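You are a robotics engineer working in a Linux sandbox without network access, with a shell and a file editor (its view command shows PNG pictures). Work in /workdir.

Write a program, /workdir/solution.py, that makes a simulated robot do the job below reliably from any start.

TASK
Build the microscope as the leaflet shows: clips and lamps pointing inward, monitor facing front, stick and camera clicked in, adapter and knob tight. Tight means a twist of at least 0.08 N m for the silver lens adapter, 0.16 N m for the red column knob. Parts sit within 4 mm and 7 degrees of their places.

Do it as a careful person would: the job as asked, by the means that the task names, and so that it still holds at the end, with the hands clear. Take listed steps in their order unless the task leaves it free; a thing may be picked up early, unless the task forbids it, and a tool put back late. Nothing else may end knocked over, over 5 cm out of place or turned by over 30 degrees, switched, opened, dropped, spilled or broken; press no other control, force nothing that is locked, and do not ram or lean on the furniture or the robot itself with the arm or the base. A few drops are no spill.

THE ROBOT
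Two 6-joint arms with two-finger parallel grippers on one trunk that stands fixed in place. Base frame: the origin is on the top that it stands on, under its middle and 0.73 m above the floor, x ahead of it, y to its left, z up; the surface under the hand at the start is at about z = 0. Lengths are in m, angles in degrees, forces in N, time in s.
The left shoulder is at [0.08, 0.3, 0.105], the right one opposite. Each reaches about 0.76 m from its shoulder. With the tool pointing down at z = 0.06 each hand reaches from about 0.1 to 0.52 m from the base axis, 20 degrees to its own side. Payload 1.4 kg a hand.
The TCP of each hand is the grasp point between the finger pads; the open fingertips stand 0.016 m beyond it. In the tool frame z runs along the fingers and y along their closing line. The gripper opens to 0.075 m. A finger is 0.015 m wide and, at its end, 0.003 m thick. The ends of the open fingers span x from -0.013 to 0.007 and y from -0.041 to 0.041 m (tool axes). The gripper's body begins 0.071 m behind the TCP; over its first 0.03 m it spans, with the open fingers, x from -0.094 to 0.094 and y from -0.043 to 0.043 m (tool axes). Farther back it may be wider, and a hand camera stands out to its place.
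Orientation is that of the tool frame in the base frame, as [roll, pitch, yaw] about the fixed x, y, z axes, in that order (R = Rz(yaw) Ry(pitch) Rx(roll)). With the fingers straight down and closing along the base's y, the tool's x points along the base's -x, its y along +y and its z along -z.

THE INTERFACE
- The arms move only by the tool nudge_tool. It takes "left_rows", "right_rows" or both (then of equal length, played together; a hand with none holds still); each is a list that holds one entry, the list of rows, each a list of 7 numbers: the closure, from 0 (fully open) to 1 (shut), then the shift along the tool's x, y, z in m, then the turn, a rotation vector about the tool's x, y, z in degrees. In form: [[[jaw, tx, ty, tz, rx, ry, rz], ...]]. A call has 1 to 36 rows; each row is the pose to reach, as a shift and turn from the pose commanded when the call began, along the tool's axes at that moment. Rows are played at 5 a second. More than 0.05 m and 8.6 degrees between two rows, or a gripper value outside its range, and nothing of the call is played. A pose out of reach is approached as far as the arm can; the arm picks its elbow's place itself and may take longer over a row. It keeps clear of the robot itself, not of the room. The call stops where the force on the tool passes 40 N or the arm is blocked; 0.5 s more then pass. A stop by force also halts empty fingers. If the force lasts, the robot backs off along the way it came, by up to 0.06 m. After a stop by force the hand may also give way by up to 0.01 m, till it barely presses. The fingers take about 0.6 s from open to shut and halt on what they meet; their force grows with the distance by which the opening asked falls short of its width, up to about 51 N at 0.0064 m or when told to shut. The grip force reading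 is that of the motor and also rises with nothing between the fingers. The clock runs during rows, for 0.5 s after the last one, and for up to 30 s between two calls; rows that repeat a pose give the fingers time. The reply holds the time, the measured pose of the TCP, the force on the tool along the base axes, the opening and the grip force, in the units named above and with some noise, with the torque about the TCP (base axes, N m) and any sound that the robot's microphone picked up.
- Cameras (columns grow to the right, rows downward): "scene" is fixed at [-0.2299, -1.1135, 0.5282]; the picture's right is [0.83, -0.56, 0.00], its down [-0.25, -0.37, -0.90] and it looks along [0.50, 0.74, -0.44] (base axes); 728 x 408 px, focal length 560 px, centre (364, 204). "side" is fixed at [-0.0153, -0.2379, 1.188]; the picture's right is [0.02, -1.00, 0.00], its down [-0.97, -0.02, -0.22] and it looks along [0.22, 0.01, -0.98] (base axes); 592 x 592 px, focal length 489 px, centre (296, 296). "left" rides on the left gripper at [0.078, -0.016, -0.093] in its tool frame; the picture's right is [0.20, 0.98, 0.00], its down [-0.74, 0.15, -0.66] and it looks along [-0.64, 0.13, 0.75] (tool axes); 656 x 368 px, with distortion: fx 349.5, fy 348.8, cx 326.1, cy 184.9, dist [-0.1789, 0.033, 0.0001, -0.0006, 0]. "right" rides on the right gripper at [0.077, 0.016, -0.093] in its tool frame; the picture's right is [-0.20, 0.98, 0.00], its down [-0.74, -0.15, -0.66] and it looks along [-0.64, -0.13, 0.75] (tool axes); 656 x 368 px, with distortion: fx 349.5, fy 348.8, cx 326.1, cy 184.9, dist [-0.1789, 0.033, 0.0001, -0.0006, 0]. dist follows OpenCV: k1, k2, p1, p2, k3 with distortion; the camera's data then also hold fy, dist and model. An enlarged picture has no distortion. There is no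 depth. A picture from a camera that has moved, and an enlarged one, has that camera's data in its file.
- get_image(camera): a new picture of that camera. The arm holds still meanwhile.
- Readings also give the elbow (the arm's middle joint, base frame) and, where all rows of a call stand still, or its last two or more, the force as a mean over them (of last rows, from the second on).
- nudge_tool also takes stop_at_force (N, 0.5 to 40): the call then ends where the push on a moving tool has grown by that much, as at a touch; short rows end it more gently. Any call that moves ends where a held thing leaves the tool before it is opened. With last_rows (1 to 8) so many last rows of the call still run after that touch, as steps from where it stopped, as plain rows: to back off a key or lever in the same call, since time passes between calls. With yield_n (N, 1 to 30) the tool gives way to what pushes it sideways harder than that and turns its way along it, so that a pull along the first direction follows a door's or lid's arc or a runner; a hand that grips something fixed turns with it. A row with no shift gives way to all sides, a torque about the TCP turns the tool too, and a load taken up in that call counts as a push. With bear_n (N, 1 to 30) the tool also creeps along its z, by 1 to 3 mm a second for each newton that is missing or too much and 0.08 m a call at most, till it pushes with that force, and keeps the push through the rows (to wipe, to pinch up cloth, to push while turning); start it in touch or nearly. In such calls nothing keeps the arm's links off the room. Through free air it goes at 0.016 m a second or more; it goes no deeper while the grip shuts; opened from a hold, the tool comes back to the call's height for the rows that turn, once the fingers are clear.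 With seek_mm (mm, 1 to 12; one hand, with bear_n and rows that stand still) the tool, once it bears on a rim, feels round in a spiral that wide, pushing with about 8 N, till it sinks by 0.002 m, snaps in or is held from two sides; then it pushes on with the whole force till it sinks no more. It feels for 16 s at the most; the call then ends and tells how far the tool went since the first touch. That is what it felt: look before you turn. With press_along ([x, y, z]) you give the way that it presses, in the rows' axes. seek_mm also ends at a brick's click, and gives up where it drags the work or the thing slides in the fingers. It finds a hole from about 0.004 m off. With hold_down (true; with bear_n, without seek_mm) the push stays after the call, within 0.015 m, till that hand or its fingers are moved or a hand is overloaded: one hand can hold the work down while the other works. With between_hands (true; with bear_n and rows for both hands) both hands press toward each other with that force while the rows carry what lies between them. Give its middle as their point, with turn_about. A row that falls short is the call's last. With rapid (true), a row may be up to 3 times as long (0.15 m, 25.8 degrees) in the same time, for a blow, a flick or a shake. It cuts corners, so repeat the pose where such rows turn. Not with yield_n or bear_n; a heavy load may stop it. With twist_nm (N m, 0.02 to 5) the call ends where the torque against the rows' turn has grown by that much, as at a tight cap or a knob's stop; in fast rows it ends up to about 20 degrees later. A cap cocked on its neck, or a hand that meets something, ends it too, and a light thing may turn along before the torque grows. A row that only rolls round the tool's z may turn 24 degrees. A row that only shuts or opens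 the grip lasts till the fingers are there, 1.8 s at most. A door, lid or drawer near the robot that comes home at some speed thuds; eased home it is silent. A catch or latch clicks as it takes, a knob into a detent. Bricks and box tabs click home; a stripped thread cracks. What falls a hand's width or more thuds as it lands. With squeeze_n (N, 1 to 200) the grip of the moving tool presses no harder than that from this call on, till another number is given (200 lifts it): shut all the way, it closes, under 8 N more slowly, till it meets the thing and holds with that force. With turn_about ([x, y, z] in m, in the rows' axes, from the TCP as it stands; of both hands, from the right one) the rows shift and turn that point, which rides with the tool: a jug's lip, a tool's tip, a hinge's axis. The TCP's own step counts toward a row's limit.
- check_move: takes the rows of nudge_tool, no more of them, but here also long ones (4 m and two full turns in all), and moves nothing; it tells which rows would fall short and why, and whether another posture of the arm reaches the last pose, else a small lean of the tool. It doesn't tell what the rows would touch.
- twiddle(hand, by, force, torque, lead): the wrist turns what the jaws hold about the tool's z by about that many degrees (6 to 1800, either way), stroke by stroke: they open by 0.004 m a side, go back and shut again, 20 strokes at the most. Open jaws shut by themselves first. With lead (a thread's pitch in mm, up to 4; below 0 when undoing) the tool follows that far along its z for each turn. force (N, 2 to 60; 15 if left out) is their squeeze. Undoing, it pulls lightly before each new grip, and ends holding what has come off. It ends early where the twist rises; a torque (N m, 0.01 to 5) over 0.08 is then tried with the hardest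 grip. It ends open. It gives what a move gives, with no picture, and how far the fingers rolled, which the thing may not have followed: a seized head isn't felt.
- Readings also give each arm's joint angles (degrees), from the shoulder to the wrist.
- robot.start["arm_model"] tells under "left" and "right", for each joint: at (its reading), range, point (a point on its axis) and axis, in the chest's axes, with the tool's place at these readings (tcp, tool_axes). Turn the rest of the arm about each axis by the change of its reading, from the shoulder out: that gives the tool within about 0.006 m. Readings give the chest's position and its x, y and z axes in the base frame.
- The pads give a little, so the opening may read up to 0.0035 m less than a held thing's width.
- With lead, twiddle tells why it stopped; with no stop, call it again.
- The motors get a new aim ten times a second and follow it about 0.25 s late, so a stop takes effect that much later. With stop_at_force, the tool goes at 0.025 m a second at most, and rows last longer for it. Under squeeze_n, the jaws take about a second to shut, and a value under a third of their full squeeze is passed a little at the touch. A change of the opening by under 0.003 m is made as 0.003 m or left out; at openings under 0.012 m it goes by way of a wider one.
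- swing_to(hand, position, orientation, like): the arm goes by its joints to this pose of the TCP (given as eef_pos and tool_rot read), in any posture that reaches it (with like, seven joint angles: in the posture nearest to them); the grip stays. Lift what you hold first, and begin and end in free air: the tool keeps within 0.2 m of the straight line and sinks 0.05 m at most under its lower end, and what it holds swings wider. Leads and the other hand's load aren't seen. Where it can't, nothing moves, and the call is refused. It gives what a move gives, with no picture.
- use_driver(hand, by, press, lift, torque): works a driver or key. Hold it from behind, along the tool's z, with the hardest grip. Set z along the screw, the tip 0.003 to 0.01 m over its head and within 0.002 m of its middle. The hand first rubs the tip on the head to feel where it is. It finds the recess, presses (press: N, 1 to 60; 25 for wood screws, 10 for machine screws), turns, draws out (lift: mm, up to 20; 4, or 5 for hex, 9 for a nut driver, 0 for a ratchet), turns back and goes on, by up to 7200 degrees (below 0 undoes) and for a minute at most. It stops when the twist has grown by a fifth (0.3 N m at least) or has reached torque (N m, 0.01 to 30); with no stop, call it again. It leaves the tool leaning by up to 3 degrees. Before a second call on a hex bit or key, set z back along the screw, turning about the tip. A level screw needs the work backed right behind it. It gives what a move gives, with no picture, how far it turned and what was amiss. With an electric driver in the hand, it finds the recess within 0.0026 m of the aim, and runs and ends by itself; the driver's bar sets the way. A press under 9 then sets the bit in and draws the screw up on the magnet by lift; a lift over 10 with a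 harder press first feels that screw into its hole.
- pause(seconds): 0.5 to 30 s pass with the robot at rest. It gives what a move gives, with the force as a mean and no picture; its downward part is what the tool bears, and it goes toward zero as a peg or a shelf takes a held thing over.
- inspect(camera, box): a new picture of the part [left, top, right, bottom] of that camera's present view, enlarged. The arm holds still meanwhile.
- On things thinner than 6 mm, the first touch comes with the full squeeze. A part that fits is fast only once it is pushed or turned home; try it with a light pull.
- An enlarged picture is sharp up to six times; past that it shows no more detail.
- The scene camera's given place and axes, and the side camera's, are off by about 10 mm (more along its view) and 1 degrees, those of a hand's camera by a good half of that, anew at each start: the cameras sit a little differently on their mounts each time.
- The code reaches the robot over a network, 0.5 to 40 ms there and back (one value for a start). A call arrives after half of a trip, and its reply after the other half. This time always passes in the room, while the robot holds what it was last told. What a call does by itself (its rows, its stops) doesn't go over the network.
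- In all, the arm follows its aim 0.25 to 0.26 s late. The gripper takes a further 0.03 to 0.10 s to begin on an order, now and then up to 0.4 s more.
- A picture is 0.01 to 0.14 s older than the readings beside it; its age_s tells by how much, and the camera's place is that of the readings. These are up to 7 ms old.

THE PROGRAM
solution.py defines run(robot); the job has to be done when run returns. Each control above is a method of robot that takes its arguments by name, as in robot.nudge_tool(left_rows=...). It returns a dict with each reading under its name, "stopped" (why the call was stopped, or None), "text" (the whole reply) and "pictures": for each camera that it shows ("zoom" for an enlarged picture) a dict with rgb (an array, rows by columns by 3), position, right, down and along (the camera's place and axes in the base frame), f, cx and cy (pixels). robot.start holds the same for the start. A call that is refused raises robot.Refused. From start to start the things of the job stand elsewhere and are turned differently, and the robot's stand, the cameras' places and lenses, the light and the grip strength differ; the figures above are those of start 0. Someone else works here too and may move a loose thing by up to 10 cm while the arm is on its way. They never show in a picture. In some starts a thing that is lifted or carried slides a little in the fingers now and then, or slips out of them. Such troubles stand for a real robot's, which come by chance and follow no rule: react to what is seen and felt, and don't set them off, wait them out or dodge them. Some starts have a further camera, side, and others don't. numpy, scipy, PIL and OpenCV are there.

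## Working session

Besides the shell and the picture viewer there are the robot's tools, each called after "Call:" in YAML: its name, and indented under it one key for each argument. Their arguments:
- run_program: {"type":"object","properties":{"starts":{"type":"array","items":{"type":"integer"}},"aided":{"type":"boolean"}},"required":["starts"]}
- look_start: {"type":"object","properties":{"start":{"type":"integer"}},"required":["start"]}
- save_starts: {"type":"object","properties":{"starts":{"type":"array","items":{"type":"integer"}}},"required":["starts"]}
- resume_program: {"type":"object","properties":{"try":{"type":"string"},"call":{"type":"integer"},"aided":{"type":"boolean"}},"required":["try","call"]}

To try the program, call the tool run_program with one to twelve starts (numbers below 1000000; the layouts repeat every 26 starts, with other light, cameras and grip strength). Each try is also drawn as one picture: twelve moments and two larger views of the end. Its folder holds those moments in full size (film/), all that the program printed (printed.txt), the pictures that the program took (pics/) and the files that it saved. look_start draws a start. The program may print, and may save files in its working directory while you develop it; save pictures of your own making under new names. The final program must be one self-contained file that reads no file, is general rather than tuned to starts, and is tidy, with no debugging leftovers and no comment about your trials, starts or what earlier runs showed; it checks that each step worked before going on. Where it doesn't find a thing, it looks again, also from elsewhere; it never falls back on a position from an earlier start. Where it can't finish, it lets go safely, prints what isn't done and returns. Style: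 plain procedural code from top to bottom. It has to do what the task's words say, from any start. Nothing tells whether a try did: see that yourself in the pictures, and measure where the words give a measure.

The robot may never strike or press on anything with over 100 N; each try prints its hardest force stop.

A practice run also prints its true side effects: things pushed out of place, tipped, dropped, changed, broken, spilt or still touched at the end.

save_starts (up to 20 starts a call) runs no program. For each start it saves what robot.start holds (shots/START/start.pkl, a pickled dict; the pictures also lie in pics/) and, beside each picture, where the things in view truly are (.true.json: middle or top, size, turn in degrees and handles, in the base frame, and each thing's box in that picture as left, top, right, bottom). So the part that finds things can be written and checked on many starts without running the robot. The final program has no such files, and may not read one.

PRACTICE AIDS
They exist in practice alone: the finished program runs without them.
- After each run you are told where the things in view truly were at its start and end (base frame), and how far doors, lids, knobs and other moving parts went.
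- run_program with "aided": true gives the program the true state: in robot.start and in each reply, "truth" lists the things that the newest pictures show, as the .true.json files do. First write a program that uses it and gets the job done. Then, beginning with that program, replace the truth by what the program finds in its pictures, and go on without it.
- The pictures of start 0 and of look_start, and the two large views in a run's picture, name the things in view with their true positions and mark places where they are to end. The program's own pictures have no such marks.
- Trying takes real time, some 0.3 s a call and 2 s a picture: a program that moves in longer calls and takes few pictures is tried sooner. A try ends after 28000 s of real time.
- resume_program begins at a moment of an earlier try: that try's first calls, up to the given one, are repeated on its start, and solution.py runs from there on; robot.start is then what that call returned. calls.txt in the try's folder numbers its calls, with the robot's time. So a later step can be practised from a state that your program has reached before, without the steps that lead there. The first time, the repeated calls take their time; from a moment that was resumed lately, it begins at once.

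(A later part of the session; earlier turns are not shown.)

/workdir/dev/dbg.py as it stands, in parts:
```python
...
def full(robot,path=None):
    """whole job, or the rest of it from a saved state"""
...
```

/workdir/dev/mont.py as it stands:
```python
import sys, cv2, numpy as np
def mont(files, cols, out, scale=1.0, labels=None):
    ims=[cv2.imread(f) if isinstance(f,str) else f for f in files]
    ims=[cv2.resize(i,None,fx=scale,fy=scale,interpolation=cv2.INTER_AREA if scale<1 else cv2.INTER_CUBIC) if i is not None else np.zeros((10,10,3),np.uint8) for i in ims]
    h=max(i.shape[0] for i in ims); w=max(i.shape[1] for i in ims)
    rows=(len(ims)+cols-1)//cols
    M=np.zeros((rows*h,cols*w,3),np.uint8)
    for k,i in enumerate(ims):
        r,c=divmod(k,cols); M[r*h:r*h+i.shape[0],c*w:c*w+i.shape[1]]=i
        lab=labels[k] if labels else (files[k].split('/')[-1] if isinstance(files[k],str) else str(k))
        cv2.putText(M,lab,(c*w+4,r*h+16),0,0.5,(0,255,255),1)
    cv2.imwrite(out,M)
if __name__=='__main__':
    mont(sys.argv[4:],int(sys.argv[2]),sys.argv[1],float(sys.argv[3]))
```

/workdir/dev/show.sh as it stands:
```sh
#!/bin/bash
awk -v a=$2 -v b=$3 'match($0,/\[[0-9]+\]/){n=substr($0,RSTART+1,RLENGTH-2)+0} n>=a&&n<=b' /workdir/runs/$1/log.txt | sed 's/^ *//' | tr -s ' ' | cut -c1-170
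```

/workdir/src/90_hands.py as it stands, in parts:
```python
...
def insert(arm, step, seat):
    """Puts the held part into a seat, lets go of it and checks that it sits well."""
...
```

```bash
cd /workdir; cat > solution.py <<'E'
import sys; sys.path.insert(0,'/workdir/dev')
from dbg import *
def run(robot): full(robot)
E
free -m | head -2; df -h /workdir | tail -1; sed -n 120,200p dev/dbg.py | cut -c1-260
```

```text
               total        used        free      shared  buff/cache   available
Mem:            3984         370        3560          13         299        3614
/dev/vda        252G  6.7G   75G   9% /
        f0=getattr(m,name)
        def g(*a,**k): f(*a,**k); return f0(*a,**k)
        setattr(m,name,g)
    N=lambda arm:f'   [{arm.job.robot.n}]'; F=lambda arm:arm.job.robot.last[arm.hand+'_contact_force']
    after('wipe',lambda r,arm,goal,*a:print(N(arm),'wiped',rel(arm,goal),F(arm),'q',(arm.joints/DEG).round(0)))
    after('move_to_height',lambda r,arm,goal,h:print(N(arm),f'to {h/MM:.1f}',rel(arm,goal),F(arm)))
    after('engage',lambda r,arm,step,goal,l:print(N(arm),'engage',r,rel(arm,raised(goal,step.depth))))
    after('slide_home',lambda r,arm,step,goal:print(N(arm),'slide_home',r,rel(arm,goal)))
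    after('screw',lambda r,arm,step,goal:print(N(arm),'screw',r,rel(arm,goal)))
    after('stroke_range',lambda r,arm,j:print(N(arm),'stroke',r))
    after('click_in',lambda r,arm,s:print(N(arm),'click_in',r))
    after('press',lambda r,arm,f:f>6 and state(arm,f'press {f}'))
    after('twist_of',lambda r,reply,arm,axis:print(N(arm),f'twist {r:.3f}',rel(arm,axis),reply[arm.hand+'_contact_force']))
    after('close_on',lambda r,arm,*a:state(arm,'close_on'))
    after('see_load',lambda r,arm:print(N(arm),'load',r,vec(pose(-PAD)@arm.load.pose@arm.load.grip@pose(PAD)).round(1)))
    after('gap_to_seat',lambda r,arm,name,step,seat:print(N(arm),'GAP',name,r and round(r,2),versus(arm.job.robot.truth,name,arm.job.places[name])))
    after('see_on_parent',lambda r,arm,name,parent,*d:print(N(arm),'on parent',name,None if r is None else vec(inv(inv(arm.job.places[parent])@arm.job.places[name])@r).round(1)))
    after('clear_view',lambda r,arm,names:print(N(arm),'clear_view',arm.hand,names,round(r[1],2)))
    after('clip_turn',lambda r,job,name,goal:print(f'   [{job.robot.n}] CLIP',name,r and round(r,1),'true',versus(job.robot.truth,name,goal)))
    after('turn_clip',lambda r,job,name,goal:say(f'[{job.robot.n}] turned',name))
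    before('find_tongue',lambda *a:Q.append(getattr(m,'QUIET',False)) or setattr(m,'QUIET',True))
    after('find_tongue',lambda r,pic,name,hub:setattr(m,'QUIET',Q.pop()) or print(f'   [{pic.n}] tongue',None if r is None else (round(float(yaw_of(inv(hub)@r)),1),versus(pic.truth,name,r))))
    before('carry_out',lambda p:print(N(p.arm),'PLAN',p.name,words(p)))
    before('insert',lambda arm,step,seat:(save(arm.job,f'held{len(arm.job.done)}'),print(N(arm),'seat',vec(seat).round(1))))
    before('find_again',lambda job,name:setattr(m,'QUIET',True))
    def found(r,job,name): m.QUIET=False; say(f'[{job.robot.n}] found again',name,vec(job.places[name]).round(0),versus(job.robot.truth,name,job.places[name]))
    after('find_again',found)
    def begun(job,step):
        m.QUIET=False; print('=====',step.kind,job.robot.last['time_s'],round(time.time()-T0)); save(job,f'before{len(job.done)}'); pickle.dump(PICS,open('pics.pkl','wb'))
    before('persist',begun)
    before('survey',lambda job:(say('base',vec(job.places['base'])),setattr(m,'QUIET',True)))
    def surveyed(r,job):
        truth=all_truth(PICS)
        for n,T in job.places.items(): print(n,vec(T),versus(truth,n,T))
        save(job,'surveyed')
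    after('survey',surveyed)
    after('begin',lambda job,robot:JOB.append(job))
    def told(text):
        job=JOB[-1]; say(f'[{job.robot.n}] >>',text)
        e=sys.exc_info()[1]
        if e:
            print(''.join(traceback.format_tb(e.__traceback__)[-5:])); m.QUIET=False
            for a in job.arms.values(): state(a,a.load.name if a.load else '-')
            save(job,f'trouble{job.robot.n}')
            if job.robot.truth is not None and len(job.done)<15:
                snap(job,'trouble'); print(brief(job.robot.truth,steps_left(job)[0].kind.split()[-1]))
    m.print=told
JOB=[]; Q=[]
def brief(truth,*names): return ' | '.join(f"{t['name'].split()[-1]} {np.array(t['centre'])*1000} yaw {t['yaw']} tilt {t['tilt']}" for n in names for t in truth if n in t['name'])
def full(robot,path=None):
    """whole job, or the rest of it from a saved state"""
    hook(); tolog(); trace_in()
    try:
        if path:
            job=load(robot,path); JOB.append(job)
            try:
                m.build(job)
                m.print('built')
            except (Trouble,robot.Refused) as t: m.print(f'stopped {t}')
            m.withdraw(job)
        else: m.run(Spy(robot))
    except Exception: say(traceback.format_exc()[-1500:])
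    finish(JOB[-1])
def level_views(job,name,z,count=2,near=0.13,far=0.22,lo=62,hi=88):
    arm=job.arms['right']; target=job.places[name][:3,3]*(1,1,0)+z*MM*UP; set_jaw(arm,75); last=None
    around,slant,roll,distance,up,aside=job.rng.uniform((0,lo*DEG,0,near,8*DEG,-0.3),(2*np.pi,hi*DEG,2*np.pi,far,16*DEG,0.3),(40000,6)).T
    cam=(pose(target,np.outer(around,UP))@pose(turn=np.outer(slant,(0,1,0)))@pose(np.outer(distance,UP),np.outer(roll,UP))@FINGERS_DOWN@pose(turn=np.c_[-up,aside,0*up]))
    q=joints_for(arm,cam@inv(arm.mount)); q=q[joint_room(arm,q)>4*DEG]; q=q[swing_is_safe(q)][:2500]; q=q[room_at(arm,q)>0.012]
    if len(q)==0: return say('no view',name)
    eye=camera_pose(arm,q)[:,:3,3]; way=(eye-target)/np.linalg.norm(eye-target,axis=1)[:,None]; merit=-way[:,2]
    for i in range(len(q)):
        line=np.linspace(eye[i],target,25)
        for o,T in job.places.items():
            if o not in(name,'holder','stand','monitor' if name=='stand' else '') and distances(apply(inv(T),line),shape_of(o).solids).min()<0.015: merit[i]-=1
    for k in range(count):
        b=merit.argmax(); travel(arm,q[b]); pic=m.photograph(arm,apply(job.places[name],1.15*shape_of(name).corners)); PICS[-1].what=name; merit-=np.maximum(0,1-np.linalg.norm(way-way[b],axis=1))
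def tru(job,*names):
    job.robot.get_image(camera='scene')
    return ' | '.join(f"{t['name'].split()[-1]} {np.array(t['centre'])*1000} yaw {t['yaw']} tilt {t['tilt']}" for n in names for t in job.robot.truth if n in t['name'])
```

Call:
run_program:
  starts: [22,23,24,25,28,29,41,63]
  aided: true

```text
start 22: the program ran to its end; ended at 1670 s after 973 calls; force stops 0; side effects: none; picture: runs/036_start22/film.png
truly, at the start (base frame, m): blue stage plate middle [0.158, -0.126, 0.005], turned -84.0 degrees; stage clip middle [0.225, -0.09, 0.007], turned -83.0 degrees; spot lamp middle [0.318, -0.008, 0.051], turned 13.0 degrees; stage clip middle [0.171, -0.012, 0.007], turned -58.0 degrees; spot lamp middle [0.331, -0.067, 0.051], turned 13.0 degrees; long column sleeve middle [0.4, -0.224, 0.039], turned -77.0 degrees; short column sleeve middle [0.406, -0.096, 0.023], turned -119.0 degrees; focus arm middle [0.145, -0.477, 0.014], turned -86.0 degrees; zoom lens middle [0.202, -0.584, 0.046], turned -102.0 degrees; grey monitor bracket middle [0.5, -0.496, 0.011], turned -71.0 degrees; small monitor middle [0.423, -0.729, 0.045], turned -115.0 degrees; red memory stick middle [0.333, -0.126, 0.031], turned -77.0 degrees; silver lens adapter middle [0.189, -0.685, 0.012], turned -89.0 degrees; blue camera middle [0.293, -0.584, 0.021], turned -119.0 degrees; red column knob middle [0.393, -0.617, 0.009], turned -125.0 degrees; white dock middle [0.36, 0.295, 0.026], turned -90.0 degrees
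truly, at the end (base frame, m): blue stage plate middle [0.241, -0.32, 0.025], turned 90.0 degrees; stage clip middle [0.241, -0.286, 0.037], turned -94.0 degrees; spot lamp middle [0.241, -0.389, 0.053], turned 90.0 degrees; stage clip middle [0.241, -0.354, 0.037], turned 91.0 degrees; spot lamp middle [0.241, -0.251, 0.053], turned -90.0 degrees; long column sleeve middle [0.335, -0.32, 0.059], turned -90.0 degrees; short column sleeve middle [0.334, -0.32, 0.149], turned -90.0 degrees; focus arm middle [0.285, -0.32, 0.111], turned -90.0 degrees; zoom lens middle [0.241, -0.32, 0.112], turned -38.0 degrees; grey monitor bracket middle [0.334, -0.385, 0.182], turned -90.0 degrees; small monitor middle [0.333, -0.415, 0.216], turned -90.0 degrees; red memory stick middle [0.318, -0.258, 0.033], turned 90.0 degrees; silver lens adapter middle [0.24, -0.32, 0.164], turned 147.0 degrees; blue camera middle [0.239, -0.32, 0.189], turned -149.0 degrees; red column knob middle [0.334, -0.32, 0.198], turned -96.0 degrees; white dock middle [0.36, 0.445, 0.026], turned -90.0 degrees
base [ 264.19 -320.2     0.      0.      0.     -0.05]
[940] >> Fitting the monitor: the hand does not get to its place.
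[972] >> The microscope is built.
real s 2473 in calls 2203 cpu 164 MB 463

start 23: the program ran to its end; ended at 1158 s after 567 calls; force stops 0; side effects: ms long is still touched; picture: runs/036_start23/film.png
truly, at the start (base frame, m): blue stage plate middle [0.126, -0.132, 0.005], turned -107.0 degrees; stage clip middle [0.245, -0.095, 0.007], turned -101.0 degrees; spot lamp middle [0.333, -0.027, 0.051], turned 4.0 degrees; stage clip middle [0.163, 0.001, 0.007], turned -61.0 degrees; spot lamp middle [0.337, -0.086, 0.051], turned 4.0 degrees; long column sleeve middle [0.398, -0.178, 0.039], turned -64.0 degrees; short column sleeve middle [0.396, -0.122, 0.023], turned -88.0 degrees; focus arm middle [0.248, -0.502, 0.014], turned -99.0 degrees; zoom lens middle [0.13, -0.484, 0.046], turned -64.0 degrees; grey monitor bracket middle [0.446, -0.499, 0.011], turned -82.0 degrees; small monitor middle [0.486, -0.677, 0.045], turned -117.0 degrees; red memory stick middle [0.33, -0.145, 0.031], turned -86.0 degrees; silver lens adapter middle [0.239, -0.718, 0.012], turned -97.0 degrees; blue camera middle [0.222, -0.586, 0.021], turned -63.0 degrees; red column knob middle [0.296, -0.67, 0.009], turned -92.0 degrees; white dock middle [0.36, 0.295, 0.026], turned -90.0 degrees
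truly, at the end (base frame, m): blue stage plate middle [0.235, -0.322, 0.025], turned 89.0 degrees; stage clip middle [0.235, -0.288, 0.037], turned -93.0 degrees; spot lamp middle [0.232, -0.391, 0.053], turned 89.0 degrees; stage clip middle [0.235, -0.355, 0.037], turned 80.0 degrees; spot lamp middle [0.236, -0.252, 0.053], turned -91.0 degrees; long column sleeve middle [0.327, -0.323, 0.231], turned -2.0 degrees; short column sleeve middle [0.396, -0.122, 0.023], turned -88.0 degrees; focus arm middle [0.248, -0.502, 0.014], turned -99.0 degrees; zoom lens middle [0.13, -0.484, 0.046], turned -64.0 degrees; grey monitor bracket middle [0.446, -0.499, 0.011], turned -82.0 degrees; small monitor middle [0.486, -0.677, 0.045], turned -117.0 degrees; red memory stick middle [0.313, -0.261, 0.033], turned 87.0 degrees; silver lens adapter middle [0.239, -0.718, 0.012], turned -97.0 degrees; blue camera middle [0.222, -0.586, 0.021], turned -63.0 degrees; red column knob middle [0.296, -0.67, 0.009], turned -92.0 degrees; microscope base middle [0.259, -0.322, 0.101], turned -91.0 degrees
base [ 265.53 -320.2     0.      0.      0.     -0.02]
[331] >> Fitting the long sleeve: the arm was stopped on its way.
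[344] >> Fitting the long sleeve: the hand does not get to its place.
[346] >> Fitting the long sleeve: the arm was stopped on its way.
[361] found again long sleeve [ 329. -320.   35.    3.    1.   -2.] err=[-0.1  6.1 14.5] tilt=[ 0.7 -2.6] yaw=0.3
[560] >> Fitting the long sleeve: the long sleeve does not go in.
[561] >> Fitting the long sleeve: no grasp leads the long sleeve to its seat.
[562] >> Fitting the long sleeve: there is no place to put the long sleeve down.
[563] >> Fitting the long sleeve: no grasp leads the long sleeve to its seat.
[564] >> Fitting the long sleeve: no grasp leads the long sleeve to its seat.
[565] >> Stopped: the long sleeve could not be fitted. Not fitted: long sleeve, focus arm, lens, adapter, camera, short sleeve, bracket, knob, monitor.
[566] >> The right arm stays where it is: there is no place to put the long sleeve down.
real s 1651 in calls 1393 cpu 155 MB 435

start 24: the program ran to its end; ended at 1622 s after 924 calls; force stops 0; side effects: none; picture: runs/036_start24/film.png
truly, at the start (base frame, m): blue stage plate middle [0.127, -0.12, 0.005], turned -118.0 degrees; stage clip middle [0.123, -0.004, 0.007], turned -122.0 degrees; spot lamp middle [0.338, -0.059, 0.051], turned -1.0 degrees; stage clip middle [0.208, 0.011, 0.007], turned -122.0 degrees; spot lamp middle [0.337, -0.119, 0.051], turned -1.0 degrees; long column sleeve middle [0.394, -0.126, 0.039], turned -65.0 degrees; short column sleeve middle [0.421, -0.07, 0.023], turned -121.0 degrees; focus arm middle [0.254, -0.51, 0.014], turned -88.0 degrees; zoom lens middle [0.085, -0.503, 0.046], turned -55.0 degrees; grey monitor bracket middle [0.499, -0.508, 0.011], turned -103.0 degrees; small monitor middle [0.385, -0.763, 0.045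], turned -97.0 degrees; red memory stick middle [0.325, -0.177, 0.031], turned -91.0 degrees; silver lens adapter middle [0.15, -0.644, 0.012], turned -73.0 degrees; blue camera middle [0.225, -0.61, 0.021], turned -115.0 degrees; red column knob middle [0.324, -0.605, 0.009], turned -86.0 degrees; white dock middle [0.36, 0.295, 0.026], turned -90.0 degrees
truly, at the end (base frame, m): blue stage plate middle [0.243, -0.32, 0.025], turned 90.0 degrees; stage clip middle [0.242, -0.287, 0.037], turned -92.0 degrees; spot lamp middle [0.243, -0.389, 0.053], turned 90.0 degrees; stage clip middle [0.242, -0.354, 0.037], turned 94.0 degrees; spot lamp middle [0.243, -0.251, 0.053], turned -89.0 degrees; long column sleeve middle [0.336, -0.32, 0.059], turned -90.0 degrees; short column sleeve middle [0.336, -0.32, 0.149], turned 180.0 degrees; focus arm middle [0.287, -0.32, 0.111], turned -90.0 degrees; zoom lens middle [0.243, -0.32, 0.112], turned -132.0 degrees; grey monitor bracket middle [0.335, -0.385, 0.183], turned -91.0 degrees; small monitor middle [0.334, -0.413, 0.217], turned -91.0 degrees; red memory stick middle [0.32, -0.258, 0.033], turned 89.0 degrees; silver lens adapter middle [0.242, -0.321, 0.164], turned 8.0 degrees; blue camera middle [0.241, -0.321, 0.189], turned 22.0 degrees; red column knob middle [0.336, -0.32, 0.198], turned -74.0 degrees; white dock middle [0.36, 0.445, 0.026], turned -90.0 degrees
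base [ 264.69 -320.71    0.      0.      0.      0.23]
[611] >> Fitting the bracket: the bracket is not where it was.
[621] found again bracket [ 490. -409.   -1.    0.   -0. -119.] err=[-1.   0.4 -1.4] tilt=[-0.2 -0. ] yaw=0.4
[923] >> The microscope is built.
real s 2342 in calls 2102 cpu 134 MB 503

start 25: the program ran to its end; ended at 1075 s after 658 calls; force stops 0; side effects: ms bracket is still touched; picture: runs/036_start25/film.png
truly, at the start (base frame, m): blue stage plate middle [0.18, -0.117, 0.005], turned -92.0 degrees; stage clip middle [0.242, -0.122, 0.007], turned -91.0 degrees; spot lamp middle [0.32, -0.034, 0.051], turned -9.0 degrees; stage clip middle [0.257, 0.04, 0.007], turned -62.0 degrees; spot lamp middle [0.31, -0.093, 0.051], turned -9.0 degrees; long column sleeve middle [0.379, -0.14, 0.039], turned -117.0 degrees; short column sleeve middle [0.386, -0.053, 0.023], turned -74.0 degrees; focus arm middle [0.225, -0.471, 0.014], turned -92.0 degrees; zoom lens middle [0.095, -0.532, 0.046], turned -109.0 degrees; grey monitor bracket middle [0.456, -0.558, 0.011], turned -78.0 degrees; small monitor middle [0.44, -0.748, 0.045], turned -79.0 degrees; red memory stick middle [0.29, -0.148, 0.031], turned -99.0 degrees; silver lens adapter middle [0.101, -0.666, 0.012], turned -60.0 degrees; blue camera middle [0.309, -0.582, 0.021], turned -60.0 degrees; red column knob middle [0.348, -0.717, 0.009], turned -116.0 degrees; white dock middle [0.36, 0.295, 0.026], turned -90.0 degrees
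truly, at the end (base frame, m): blue stage plate middle [0.248, -0.326, 0.025], turned 84.0 degrees; stage clip middle [0.252, -0.292, 0.037], turned -97.0 degrees; spot lamp middle [0.241, -0.394, 0.053], turned 86.0 degrees; stage clip middle [0.245, -0.359, 0.037], turned 84.0 degrees; spot lamp middle [0.256, -0.256, 0.053], turned -96.0 degrees; long column sleeve middle [0.341, -0.334, 0.059], turned -96.0 degrees; short column sleeve middle [0.341, -0.335, 0.15], turned 174.0 degrees; focus arm middle [0.292, -0.329, 0.111], turned -96.0 degrees; zoom lens middle [0.248, -0.325, 0.112], turned -33.0 degrees; grey monitor bracket middle [0.359, -0.375, 0.2], turned -85.0 degrees; small monitor middle [0.44, -0.748, 0.045], turned -79.0 degrees; red memory stick middle [0.332, -0.271, 0.033], turned -97.0 degrees; silver lens adapter middle [0.246, -0.325, 0.164], turned -8.0 degrees; blue camera middle [0.246, -0.325, 0.189], turned -63.0 degrees; red column knob middle [0.348, -0.717, 0.009], turned -116.0 degrees; microscope base middle [0.273, -0.328, 0.101], turned -96.0 degrees
base [ 264.05 -320.7     0.      0.      0.     -0.01]
[606] >> Fitting the bracket: the arm was stopped on its way.
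[616] >> Fitting the bracket: the arm was stopped on its way.
[617] >> Fitting the bracket: there is no place to put the bracket down.
[626] >> Fitting the bracket: the arm was stopped on its way.
[635] >> Fitting the bracket: the arm was stopped on its way.
[636] >> Fitting the bracket: there is no place to put the bracket down.
[646] >> Fitting the bracket: the arm was stopped on its way.
[655] >> Fitting the bracket: the arm was stopped on its way.
[656] >> Stopped: the bracket could not be fitted. Not fitted: bracket, knob, monitor.
[657] >> The left arm stays where it is: there is no place to put the bracket down.
real s 1582 in calls 1362 cpu 120 MB 469

start 28: the program ran to its end; ended at 638 s after 305 calls; force stops 0; side effects: ms lamp1 is still touched; picture: runs/036_start28/film.png
truly, at the start (base frame, m): blue stage plate middle [0.182, -0.127, 0.005], turned -90.0 degrees; stage clip middle [0.115, -0.055, 0.007], turned -82.0 degrees; spot lamp middle [0.294, -0.023, 0.051], turned -2.0 degrees; stage clip middle [0.202, -0.034, 0.007], turned -123.0 degrees; spot lamp middle [0.291, -0.083, 0.051], turned -2.0 degrees; long column sleeve middle [0.357, -0.131, 0.039], turned -86.0 degrees; short column sleeve middle [0.367, -0.076, 0.023], turned -105.0 degrees; focus arm middle [0.271, -0.511, 0.014], turned -95.0 degrees; zoom lens middle [0.112, -0.507, 0.046], turned -72.0 degrees; grey monitor bracket middle [0.4, -0.582, 0.011], turned -73.0 degrees; small monitor middle [0.5, -0.585, 0.045], turned -99.0 degrees; red memory stick middle [0.279, -0.14, 0.031], turned -92.0 degrees; silver lens adapter middle [0.093, -0.664, 0.012], turned -102.0 degrees; blue camera middle [0.211, -0.594, 0.021], turned -76.0 degrees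; red column knob middle [0.282, -0.717, 0.009], turned -73.0 degrees; white dock middle [0.36, 0.295, 0.026], turned -90.0 degrees
truly, at the end (base frame, m): blue stage plate middle [0.24, -0.32, 0.025], turned 89.0 degrees; stage clip middle [0.239, -0.286, 0.037], turned -92.0 degrees; spot lamp middle [0.293, -0.025, 0.051], turned -2.0 degrees; stage clip middle [0.24, -0.353, 0.037], turned 89.0 degrees; spot lamp middle [0.291, -0.085, 0.081], turned -2.0 degrees; long column sleeve middle [0.357, -0.131, 0.039], turned -86.0 degrees; short column sleeve middle [0.367, -0.076, 0.023], turned -105.0 degrees; focus arm middle [0.271, -0.511, 0.014], turned -95.0 degrees; zoom lens middle [0.112, -0.507, 0.046], turned -72.0 degrees; grey monitor bracket middle [0.4, -0.582, 0.011], turned -73.0 degrees; small monitor middle [0.5, -0.585, 0.045], turned -99.0 degrees; red memory stick middle [0.317, -0.258, 0.033], turned -91.0 degrees; silver lens adapter middle [0.093, -0.664, 0.012], turned -102.0 degrees; blue camera middle [0.211, -0.594, 0.021], turned -76.0 degrees; red column knob middle [0.282, -0.717, 0.009], turned -73.0 degrees; wooden lamp holder middle [0.28, -0.085, 0.009], turned -92.0 degrees
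base [ 264.94 -320.6     0.      0.      0.      0.21]
[295] >> Fitting the lamp: no grasp leads the first lamp to its seat.
[296] >> Fitting the lamp: no grasp leads the first lamp to its seat.
[297] >> Fitting the lamp: there is no place to put the first lamp down.
[298] >> Fitting the lamp: no grasp leads the first lamp to its seat.
[299] >> Fitting the lamp: no grasp leads the first lamp to its seat.
[300] >> Fitting the lamp: there is no place to put the first lamp down.
[301] >> Fitting the lamp: no grasp leads the first lamp to its seat.
[302] >> Fitting the lamp: no grasp leads the first lamp to its seat.
[303] >> Stopped: the lamp could not be fitted. Not fitted: lamp, lamp, long sleeve, focus arm, lens, adapter, camera, short sleeve, bracket, knob, monitor.
[304] >> The right arm stays where it is: there is no place to put the first lamp down.
real s 781 in calls 564 cpu 121 MB 512

start 29: the program ran to its end; ended at 1777 s after 1016 calls; force stops 0; side effects: none; picture: runs/036_start29/film.png
truly, at the start (base frame, m): blue stage plate middle [0.163, -0.124, 0.005], turned -101.0 degrees; stage clip middle [0.233, -0.123, 0.007], turned -100.0 degrees; spot lamp middle [0.303, -0.034, 0.051], turned 15.0 degrees; stage clip middle [0.174, -0.027, 0.007], turned -89.0 degrees; spot lamp middle [0.319, -0.092, 0.051], turned 15.0 degrees; long column sleeve middle [0.408, -0.277, 0.039], turned -99.0 degrees; short column sleeve middle [0.413, -0.061, 0.023], turned -95.0 degrees; focus arm middle [0.26, -0.49, 0.014], turned -89.0 degrees; zoom lens middle [0.144, -0.607, 0.046], turned -117.0 degrees; grey monitor bracket middle [0.472, -0.533, 0.011], turned -112.0 degrees; small monitor middle [0.484, -0.701, 0.045], turned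 -61.0 degrees; red memory stick middle [0.324, -0.151, 0.031], turned -75.0 degrees; silver lens adapter middle [0.181, -0.714, 0.012], turned -66.0 degrees; blue camera middle [0.283, -0.584, 0.021], turned -79.0 degrees; red column knob middle [0.212, -0.586, 0.009], turned -95.0 degrees; white dock middle [0.36, 0.295, 0.026], turned -90.0 degrees
truly, at the end (base frame, m): blue stage plate middle [0.242, -0.321, 0.025], turned 90.0 degrees; stage clip middle [0.241, -0.354, 0.037], turned 95.0 degrees; spot lamp middle [0.242, -0.389, 0.053], turned 90.0 degrees; stage clip middle [0.243, -0.287, 0.037], turned -85.0 degrees; spot lamp middle [0.243, -0.251, 0.053], turned -87.0 degrees; long column sleeve middle [0.335, -0.32, 0.059], turned 180.0 degrees; short column sleeve middle [0.335, -0.32, 0.149], turned -90.0 degrees; focus arm middle [0.285, -0.32, 0.111], turned -90.0 degrees; zoom lens middle [0.241, -0.32, 0.112], turned -83.0 degrees; grey monitor bracket middle [0.333, -0.385, 0.182], turned -91.0 degrees; small monitor middle [0.332, -0.413, 0.217], turned -91.0 degrees; red memory stick middle [0.319, -0.258, 0.033], turned 89.0 degrees; silver lens adapter middle [0.24, -0.32, 0.164], turned 4.0 degrees; blue camera middle [0.239, -0.32, 0.189], turned -100.0 degrees; red column knob middle [0.335, -0.32, 0.197], turned -74.0 degrees; white dock middle [0.36, 0.445, 0.026], turned -90.0 degrees
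base [ 265.39 -320.46    0.      0.      0.      0.22]
[607] >> Fitting the bracket: the bracket is not where it was.
[615] found again bracket [ 529. -494.   -0.    0.    0.  -93.] err=[ 0.4  0.4 -0.3] tilt=[ 0.  -0.1] yaw=0.3
[985] >> Straightening the second clip: the second clip is not where it was.
[1010] turned second clip
[1014] >> The microscope is built.
real s 2602 in calls 2336 cpu 173 MB 458

start 41: the program ran to its end; ended at 1542 s after 911 calls; force stops 1, the hardest at 40 N; side effects: none; picture: runs/036_start41/film.png
truly, at the start (base frame, m): blue stage plate middle [0.192, -0.135, 0.005], turned -53.0 degrees; stage clip middle [0.268, -0.028, 0.007], turned -100.0 degrees; spot lamp middle [0.328, -0.021, 0.051], turned 3.0 degrees; stage clip middle [0.214, 0.028, 0.007], turned -59.0 degrees; spot lamp middle [0.331, -0.081, 0.051], turned 3.0 degrees; long column sleeve middle [0.399, -0.144, 0.039], turned -97.0 degrees; short column sleeve middle [0.391, -0.028, 0.023], turned -76.0 degrees; focus arm middle [0.226, -0.49, 0.014], turned -100.0 degrees; zoom lens middle [0.229, -0.574, 0.046], turned -82.0 degrees; grey monitor bracket middle [0.393, -0.548, 0.011], turned -87.0 degrees; small monitor middle [0.482, -0.644, 0.045], turned -57.0 degrees; red memory stick middle [0.324, -0.139, 0.031], turned -87.0 degrees; silver lens adapter middle [0.122, -0.582, 0.012], turned -100.0 degrees; blue camera middle [0.3, -0.601, 0.021], turned -68.0 degrees; red column knob middle [0.184, -0.663, 0.009], turned -115.0 degrees; white dock middle [0.36, 0.295, 0.026], turned -90.0 degrees
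truly, at the end (base frame, m): blue stage plate middle [0.241, -0.32, 0.025], turned -90.0 degrees; stage clip middle [0.241, -0.354, 0.037], turned 92.0 degrees; spot lamp middle [0.241, -0.389, 0.053], turned 90.0 degrees; stage clip middle [0.24, -0.286, 0.037], turned -92.0 degrees; spot lamp middle [0.241, -0.251, 0.053], turned -90.0 degrees; long column sleeve middle [0.334, -0.32, 0.059], turned -90.0 degrees; short column sleeve middle [0.334, -0.32, 0.149], turned -90.0 degrees; focus arm middle [0.285, -0.32, 0.111], turned -90.0 degrees; zoom lens middle [0.241, -0.32, 0.112], turned 2.0 degrees; grey monitor bracket middle [0.333, -0.385, 0.182], turned -91.0 degrees; small monitor middle [0.331, -0.414, 0.216], turned -91.0 degrees; red memory stick middle [0.318, -0.258, 0.033], turned 89.0 degrees; silver lens adapter middle [0.239, -0.32, 0.164], turned 48.0 degrees; blue camera middle [0.239, -0.32, 0.189], turned -51.0 degrees; red column knob middle [0.334, -0.32, 0.198], turned -9.0 degrees; white dock middle [0.36, 0.445, 0.026], turned -90.0 degrees
base [ 264.89 -319.77    0.      0.      0.     -0.15]
[910] >> The microscope is built.
real s 2274 in calls 2049 cpu 117 MB 466

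start 63: the program ran to its end; ended at 1523 s after 893 calls; force stops 0; side effects: none; picture: runs/036_start63/film.png
truly, at the start (base frame, m): blue stage plate middle [0.238, -0.124, 0.005], turned -86.0 degrees; stage clip middle [0.119, -0.006, 0.007], turned -117.0 degrees; spot lamp middle [0.35, -0.046, 0.051], turned 16.0 degrees; stage clip middle [0.277, -0.018, 0.007], turned -84.0 degrees; spot lamp middle [0.366, -0.104, 0.051], turned 16.0 degrees; long column sleeve middle [0.454, -0.154, 0.039], turned -92.0 degrees; short column sleeve middle [0.434, -0.015, 0.023], turned -117.0 degrees; focus arm middle [0.241, -0.52, 0.014], turned -90.0 degrees; zoom lens middle [0.286, -0.611, 0.046], turned -75.0 degrees; grey monitor bracket middle [0.514, -0.43, 0.011], turned -96.0 degrees; small monitor middle [0.434, -0.752, 0.045], turned -122.0 degrees; red memory stick middle [0.371, -0.163, 0.031], turned -74.0 degrees; silver lens adapter middle [0.172, -0.648, 0.012], turned -127.0 degrees; blue camera middle [0.369, -0.572, 0.021], turned -114.0 degrees; red column knob middle [0.254, -0.717, 0.009], turned -56.0 degrees; white dock middle [0.41, 0.295, 0.026], turned -90.0 degrees
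truly, at the end (base frame, m): blue stage plate middle [0.292, -0.32, 0.025], turned 90.0 degrees; stage clip middle [0.292, -0.286, 0.037], turned -87.0 degrees; spot lamp middle [0.292, -0.389, 0.053], turned 90.0 degrees; stage clip middle [0.292, -0.353, 0.037], turned 89.0 degrees; spot lamp middle [0.292, -0.25, 0.053], turned -90.0 degrees; long column sleeve middle [0.385, -0.32, 0.059], turned -180.0 degrees; short column sleeve middle [0.384, -0.32, 0.149], turned 180.0 degrees; focus arm middle [0.335, -0.319, 0.111], turned -90.0 degrees; zoom lens middle [0.291, -0.319, 0.112], turned -41.0 degrees; grey monitor bracket middle [0.382, -0.384, 0.183], turned -92.0 degrees; small monitor middle [0.381, -0.413, 0.217], turned -92.0 degrees; red memory stick middle [0.368, -0.258, 0.033], turned -91.0 degrees; silver lens adapter middle [0.289, -0.319, 0.164], turned -32.0 degrees; blue camera middle [0.289, -0.32, 0.189], turned -95.0 degrees; red column knob middle [0.384, -0.32, 0.197], turned 17.0 degrees; white dock middle [0.41, 0.445, 0.026], turned -90.0 degrees
base [ 315.49 -320.11    0.      0.      0.      0.41]
[892] >> The microscope is built.
real s 2173 in calls 1931 cpu 137 MB 474
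```

```bash
cd /workdir; sh dev/show.sh 036_start23 312 365 | cut -c1-260
```

```text
[313] r long sleeve 0.81 d=[ 0.6 -1.5 -0.3 -0.3 -0. 0.6] err=[ 0.5 -1. -0.9] tilt=[0.3 0.1] yaw=0.4
[315] r long sleeve 0.85 d=[ 0.8 -0.2 -0.1 -0.2 -0.2 0.1] err=[ 0.7 -1.8 -1. ] tilt=[0.4 0.3] yaw=0.6
[322] r long sleeve 0.75 d=[-1.1 0.1 -1.3 -0.1 1.5 -0. ] err=[-0.2 -0.4 -0.6] tilt=[ 0.9 -1. ] yaw=0.6
[322] r long sleeve 0.84 d=[-3. 0.2 -1.5 -0. 5.2 -0. ] err=[-1. 1.4 -0.8] tilt=[ 2.6 -4.4] yaw=0.6
[322] load True [ 0.7 0.3 1.3 0.1 1.5 -0.1]
[322] close_on r tool [ 397.35 -172.98 71.17] q [ 37. 29. 1. -15. 52. 107.] F [-1.2, -0.2, 1.0] M [-0.06, -0.02, -0.01] open 29.4 t 586.6
[324] r long sleeve 0.72 d=[ 0.1 -0.2 0. -0.2 0.5 -0. ] err=[-0.8 -1.4 -0.7] tilt=[ 1.9 -1. ] yaw=-0.3
[324] r long sleeve 0.77 d=[-0.7 -0.2 -0. -0.2 3.2 -0. ] err=[-1.1 -0.7 -0.7] tilt=[ 3.1 -3.4] yaw=-0.3
[324] load True [ 0.2 0. 1.9 0.2 2. -0.2]
[324] saved held6
[324] seat [68.6 0. 20. 0. 0. 0. ]
[326] r long sleeve 0.78 d=[-3.6 0.9 -0.1 0.3 2.7 0. ] err=[ 2.7 0.2 18.2] tilt=[-3.4 1.3] yaw=1.3
[326] load True [ 0.6 0.5 1.6 -0.2 4.7 0.3]
[327] r base 0.00 d=[ 0. 0. 0. 0. -0. 0.] 
[331] stopped in row 3 (right hand): the arm was blocked stops so far: 1 stopped in row 3 (right hand): the arm was blocked; the commanded pose is now the measured one
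[331] >> Fitting the long sleeve: the arm was stopped on its way.
File "/workdir/dev/dbg.py", line 121, in g
def g(*a,**k): f(*a,**k); return f0(*a,**k)
~~^^^^^^^^
File "/workdir/dev/micro.py", line 1948, in insert
goal = line_up(arm, step, seat, attempt > 1)
File "/workdir/dev/micro.py", line 1808, in line_up
glide(arm, over @ inv(arm.load.pose), within=1.2)
~~~~~^^^^^^^^^^^^^^^^^^^^^^^^^^^^^^^^^^^^^^^^^^^^
File "/workdir/dev/micro.py", line 631, in glide
play_freely(arm, straight_line(arm, goal, step))
~~~~~~~~~~~^^^^^^^^^^^^^^^^^^^^^^^^^^^^^^^^^^^^^
File "/workdir/dev/micro.py", line 585, in play_freely
raise Trouble("the arm was stopped on its way")

[331] - l tool [168.44 615.91 322.27] q [ 71. -22. 8. -48. 0. 0.] F [-0.1, 1.1, 0.7] M [0.0, -0.02, 0.0] open 0.0 t 600.3
[331] long sleeve r tool [ 343.64 -324.89 294.14] q [ -8. -36. 25. -55. -6. -5.] F [-0.7, 0.5, -0.3] M [0.01, -0.06, 0.0] open 28.5 t 600.3
[331] saved trouble331
sleeve [ 353. -326. 244.] yaw -1.0 tilt 3 | sleeve [ 396. -122. 23.] yaw -88.0 tilt 0
[332] PLAN long sleeve 0.00 r+54
[332] saved held6
[332] seat [68.6 0. 20. 0. 0. 0. ]
[333] stops so far: 1
[334] r long sleeve 0.77 d=[-1.7 0.6 -0. 0.1 1.5 0.1] err=[ 1.6 -1.4 16.1] tilt=[0.2 0.4] yaw=0.3
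[334] load True [-0. 0.5 -0. -0.1 0. 0. ]
[335] r base 0.00 d=[-0. 0. 0. 0. -0. 0.] 
[336] stops so far: 1
[337] stops so far: 1
[338] stops so far: 1
[339] stops so far: 1
[340] stops so far: 1
[341] stops so far: 1
[342] stops so far: 1
[343] stops so far: 1
[344] stops so far: 1
[344] >> Fitting the long sleeve: the hand does not get to its place.
File "/workdir/dev/micro.py", line 2067, in install
insert(arm, step, step.seats[costs[:, 0].argmin()])
~~~~~~^^^^^^^^^^^^^^^^^^^^^^^^^^^^^^^^^^^^^^^^^^^^^
File "/workdir/dev/dbg.py", line 121, in g
def g(*a,**k): f(*a,**k); return f0(*a,**k)
~~^^^^^^^^
File "/workdir/dev/micro.py", line 1948, in insert
goal = line_up(arm, step, seat, attempt > 1)
File "/workdir/dev/micro.py", line 1808, in line_up
glide(arm, over @ inv(arm.load.pose), within=1.2)
~~~~~^^^^^^^^^^^^^^^^^^^^^^^^^^^^^^^^^^^^^^^^^^^^
File "/workdir/dev/micro.py", line 636, in glide
raise Trouble("the hand does not get to its place")

[344] - l tool [168.34 615.91 322.17] q [ 71. -22. 8. -48. 0. 0.] F [0.6, 0.5, 0.8] M [-0.01, -0.02, 0.01] open 0.0 t 610.6
[344] long sleeve r tool [ 319.91 -320.58 252.77] q [ -8. -37. 27. -47. -6. -4.] F [7.0, 0.6, -6.7] M [-0.03, 0.05, 0.08] open 28.5 t 610.6
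[344] saved trouble344
sleeve [ 329. -320. 201.] yaw 0.0 tilt 3 | sleeve [ 396. -122. 23.] yaw -88.0 tilt 0
[346] stopped in row 6 (right hand): the held thing left the tool heard: thud stops so far: 1 stopped in row 6 (right hand): the held thing left the tool; the commanded p
[346] >> Fitting the long sleeve: the arm was stopped on its way.
File "/workdir/dev/micro.py", line 2016, in stand_at
return put_down(arm, rest)
File "/workdir/dev/micro.py", line 1753, in put_down
carry(arm, raised(rest, 0.03))
~~~~~^^^^^^^^^^^^^^^^^^^^^^^^^
File "/workdir/dev/micro.py", line 1730, in carry
travel(arm, joints_for(arm, place @ inv(arm.load.pose)))
~~~~~~^^^^^^^^^^^^^^^^^^^^^^^^^^^^^^^^^^^^^^^^^^^^^^^^^^
File "/workdir/dev/micro.py", line 692, in travel
play_freely(arm, np.vstack([joint_line(arm, a, b) for a, b in zip(corners, corners[1:])] + [goal]))
~~~~~~~~~~~^^^^^^^^^^^^^^^^^^^^^^^^^^^^^^^^^^^^^^^^^^^^^^^^^^^^^^^^^^^^^^^^^^^^^^^^^^^^^^^^^^^^^^^^
File "/workdir/dev/micro.py", line 585, in play_freely
raise Trouble("the arm was stopped on its way")

[346] - l tool [168.34 615.91 322.07] q [ 71. -22. 8. -48. 0. 0.] F [-0.5, 0.4, 0.5] M [-0.01, -0.01, 0.02] open 0.0 t 612.6
[346] long sleeve r tool [ 281.36 -258.6 255.5 ] q [ 20. -40. 25. -36. 19. 20.] F [0.3, -2.3, 1.1] M [0.04, -0.05, 0.1] open 0.0 t 612.6
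[346] saved trouble346
sleeve [ 329. -326. 59.] yaw -2.0 tilt 0 | sleeve [ 396. -122. 23.] yaw -88.0 tilt 0
[348] stops so far: 1
[349] stops so far: 1
[350] stops so far: 1
[351] stops so far: 1
[352] stops so far: 1
[354] stops so far: 1
[356] stops so far: 1
[358] stops so far: 1
[360] stops so far: 1
[361] found again long sleeve [ 329. -320. 35. 3. 1. -2.] err=[-0.1 6.1 14.5] tilt=[ 0.7 -2.6] yaw=0.3
[361] PLAN long sleeve 0.16 r+60
[362] stops so far: 1
[363] stops so far: 1
[364] stops so far: 1
[365] r long sleeve 0.60 d=[-0.1 -5.8 0.1 -2.4 0.2 0.7] err=[-0.4 0.2 14.3] tilt=[ 0.9 -0.2] yaw=1.1
```

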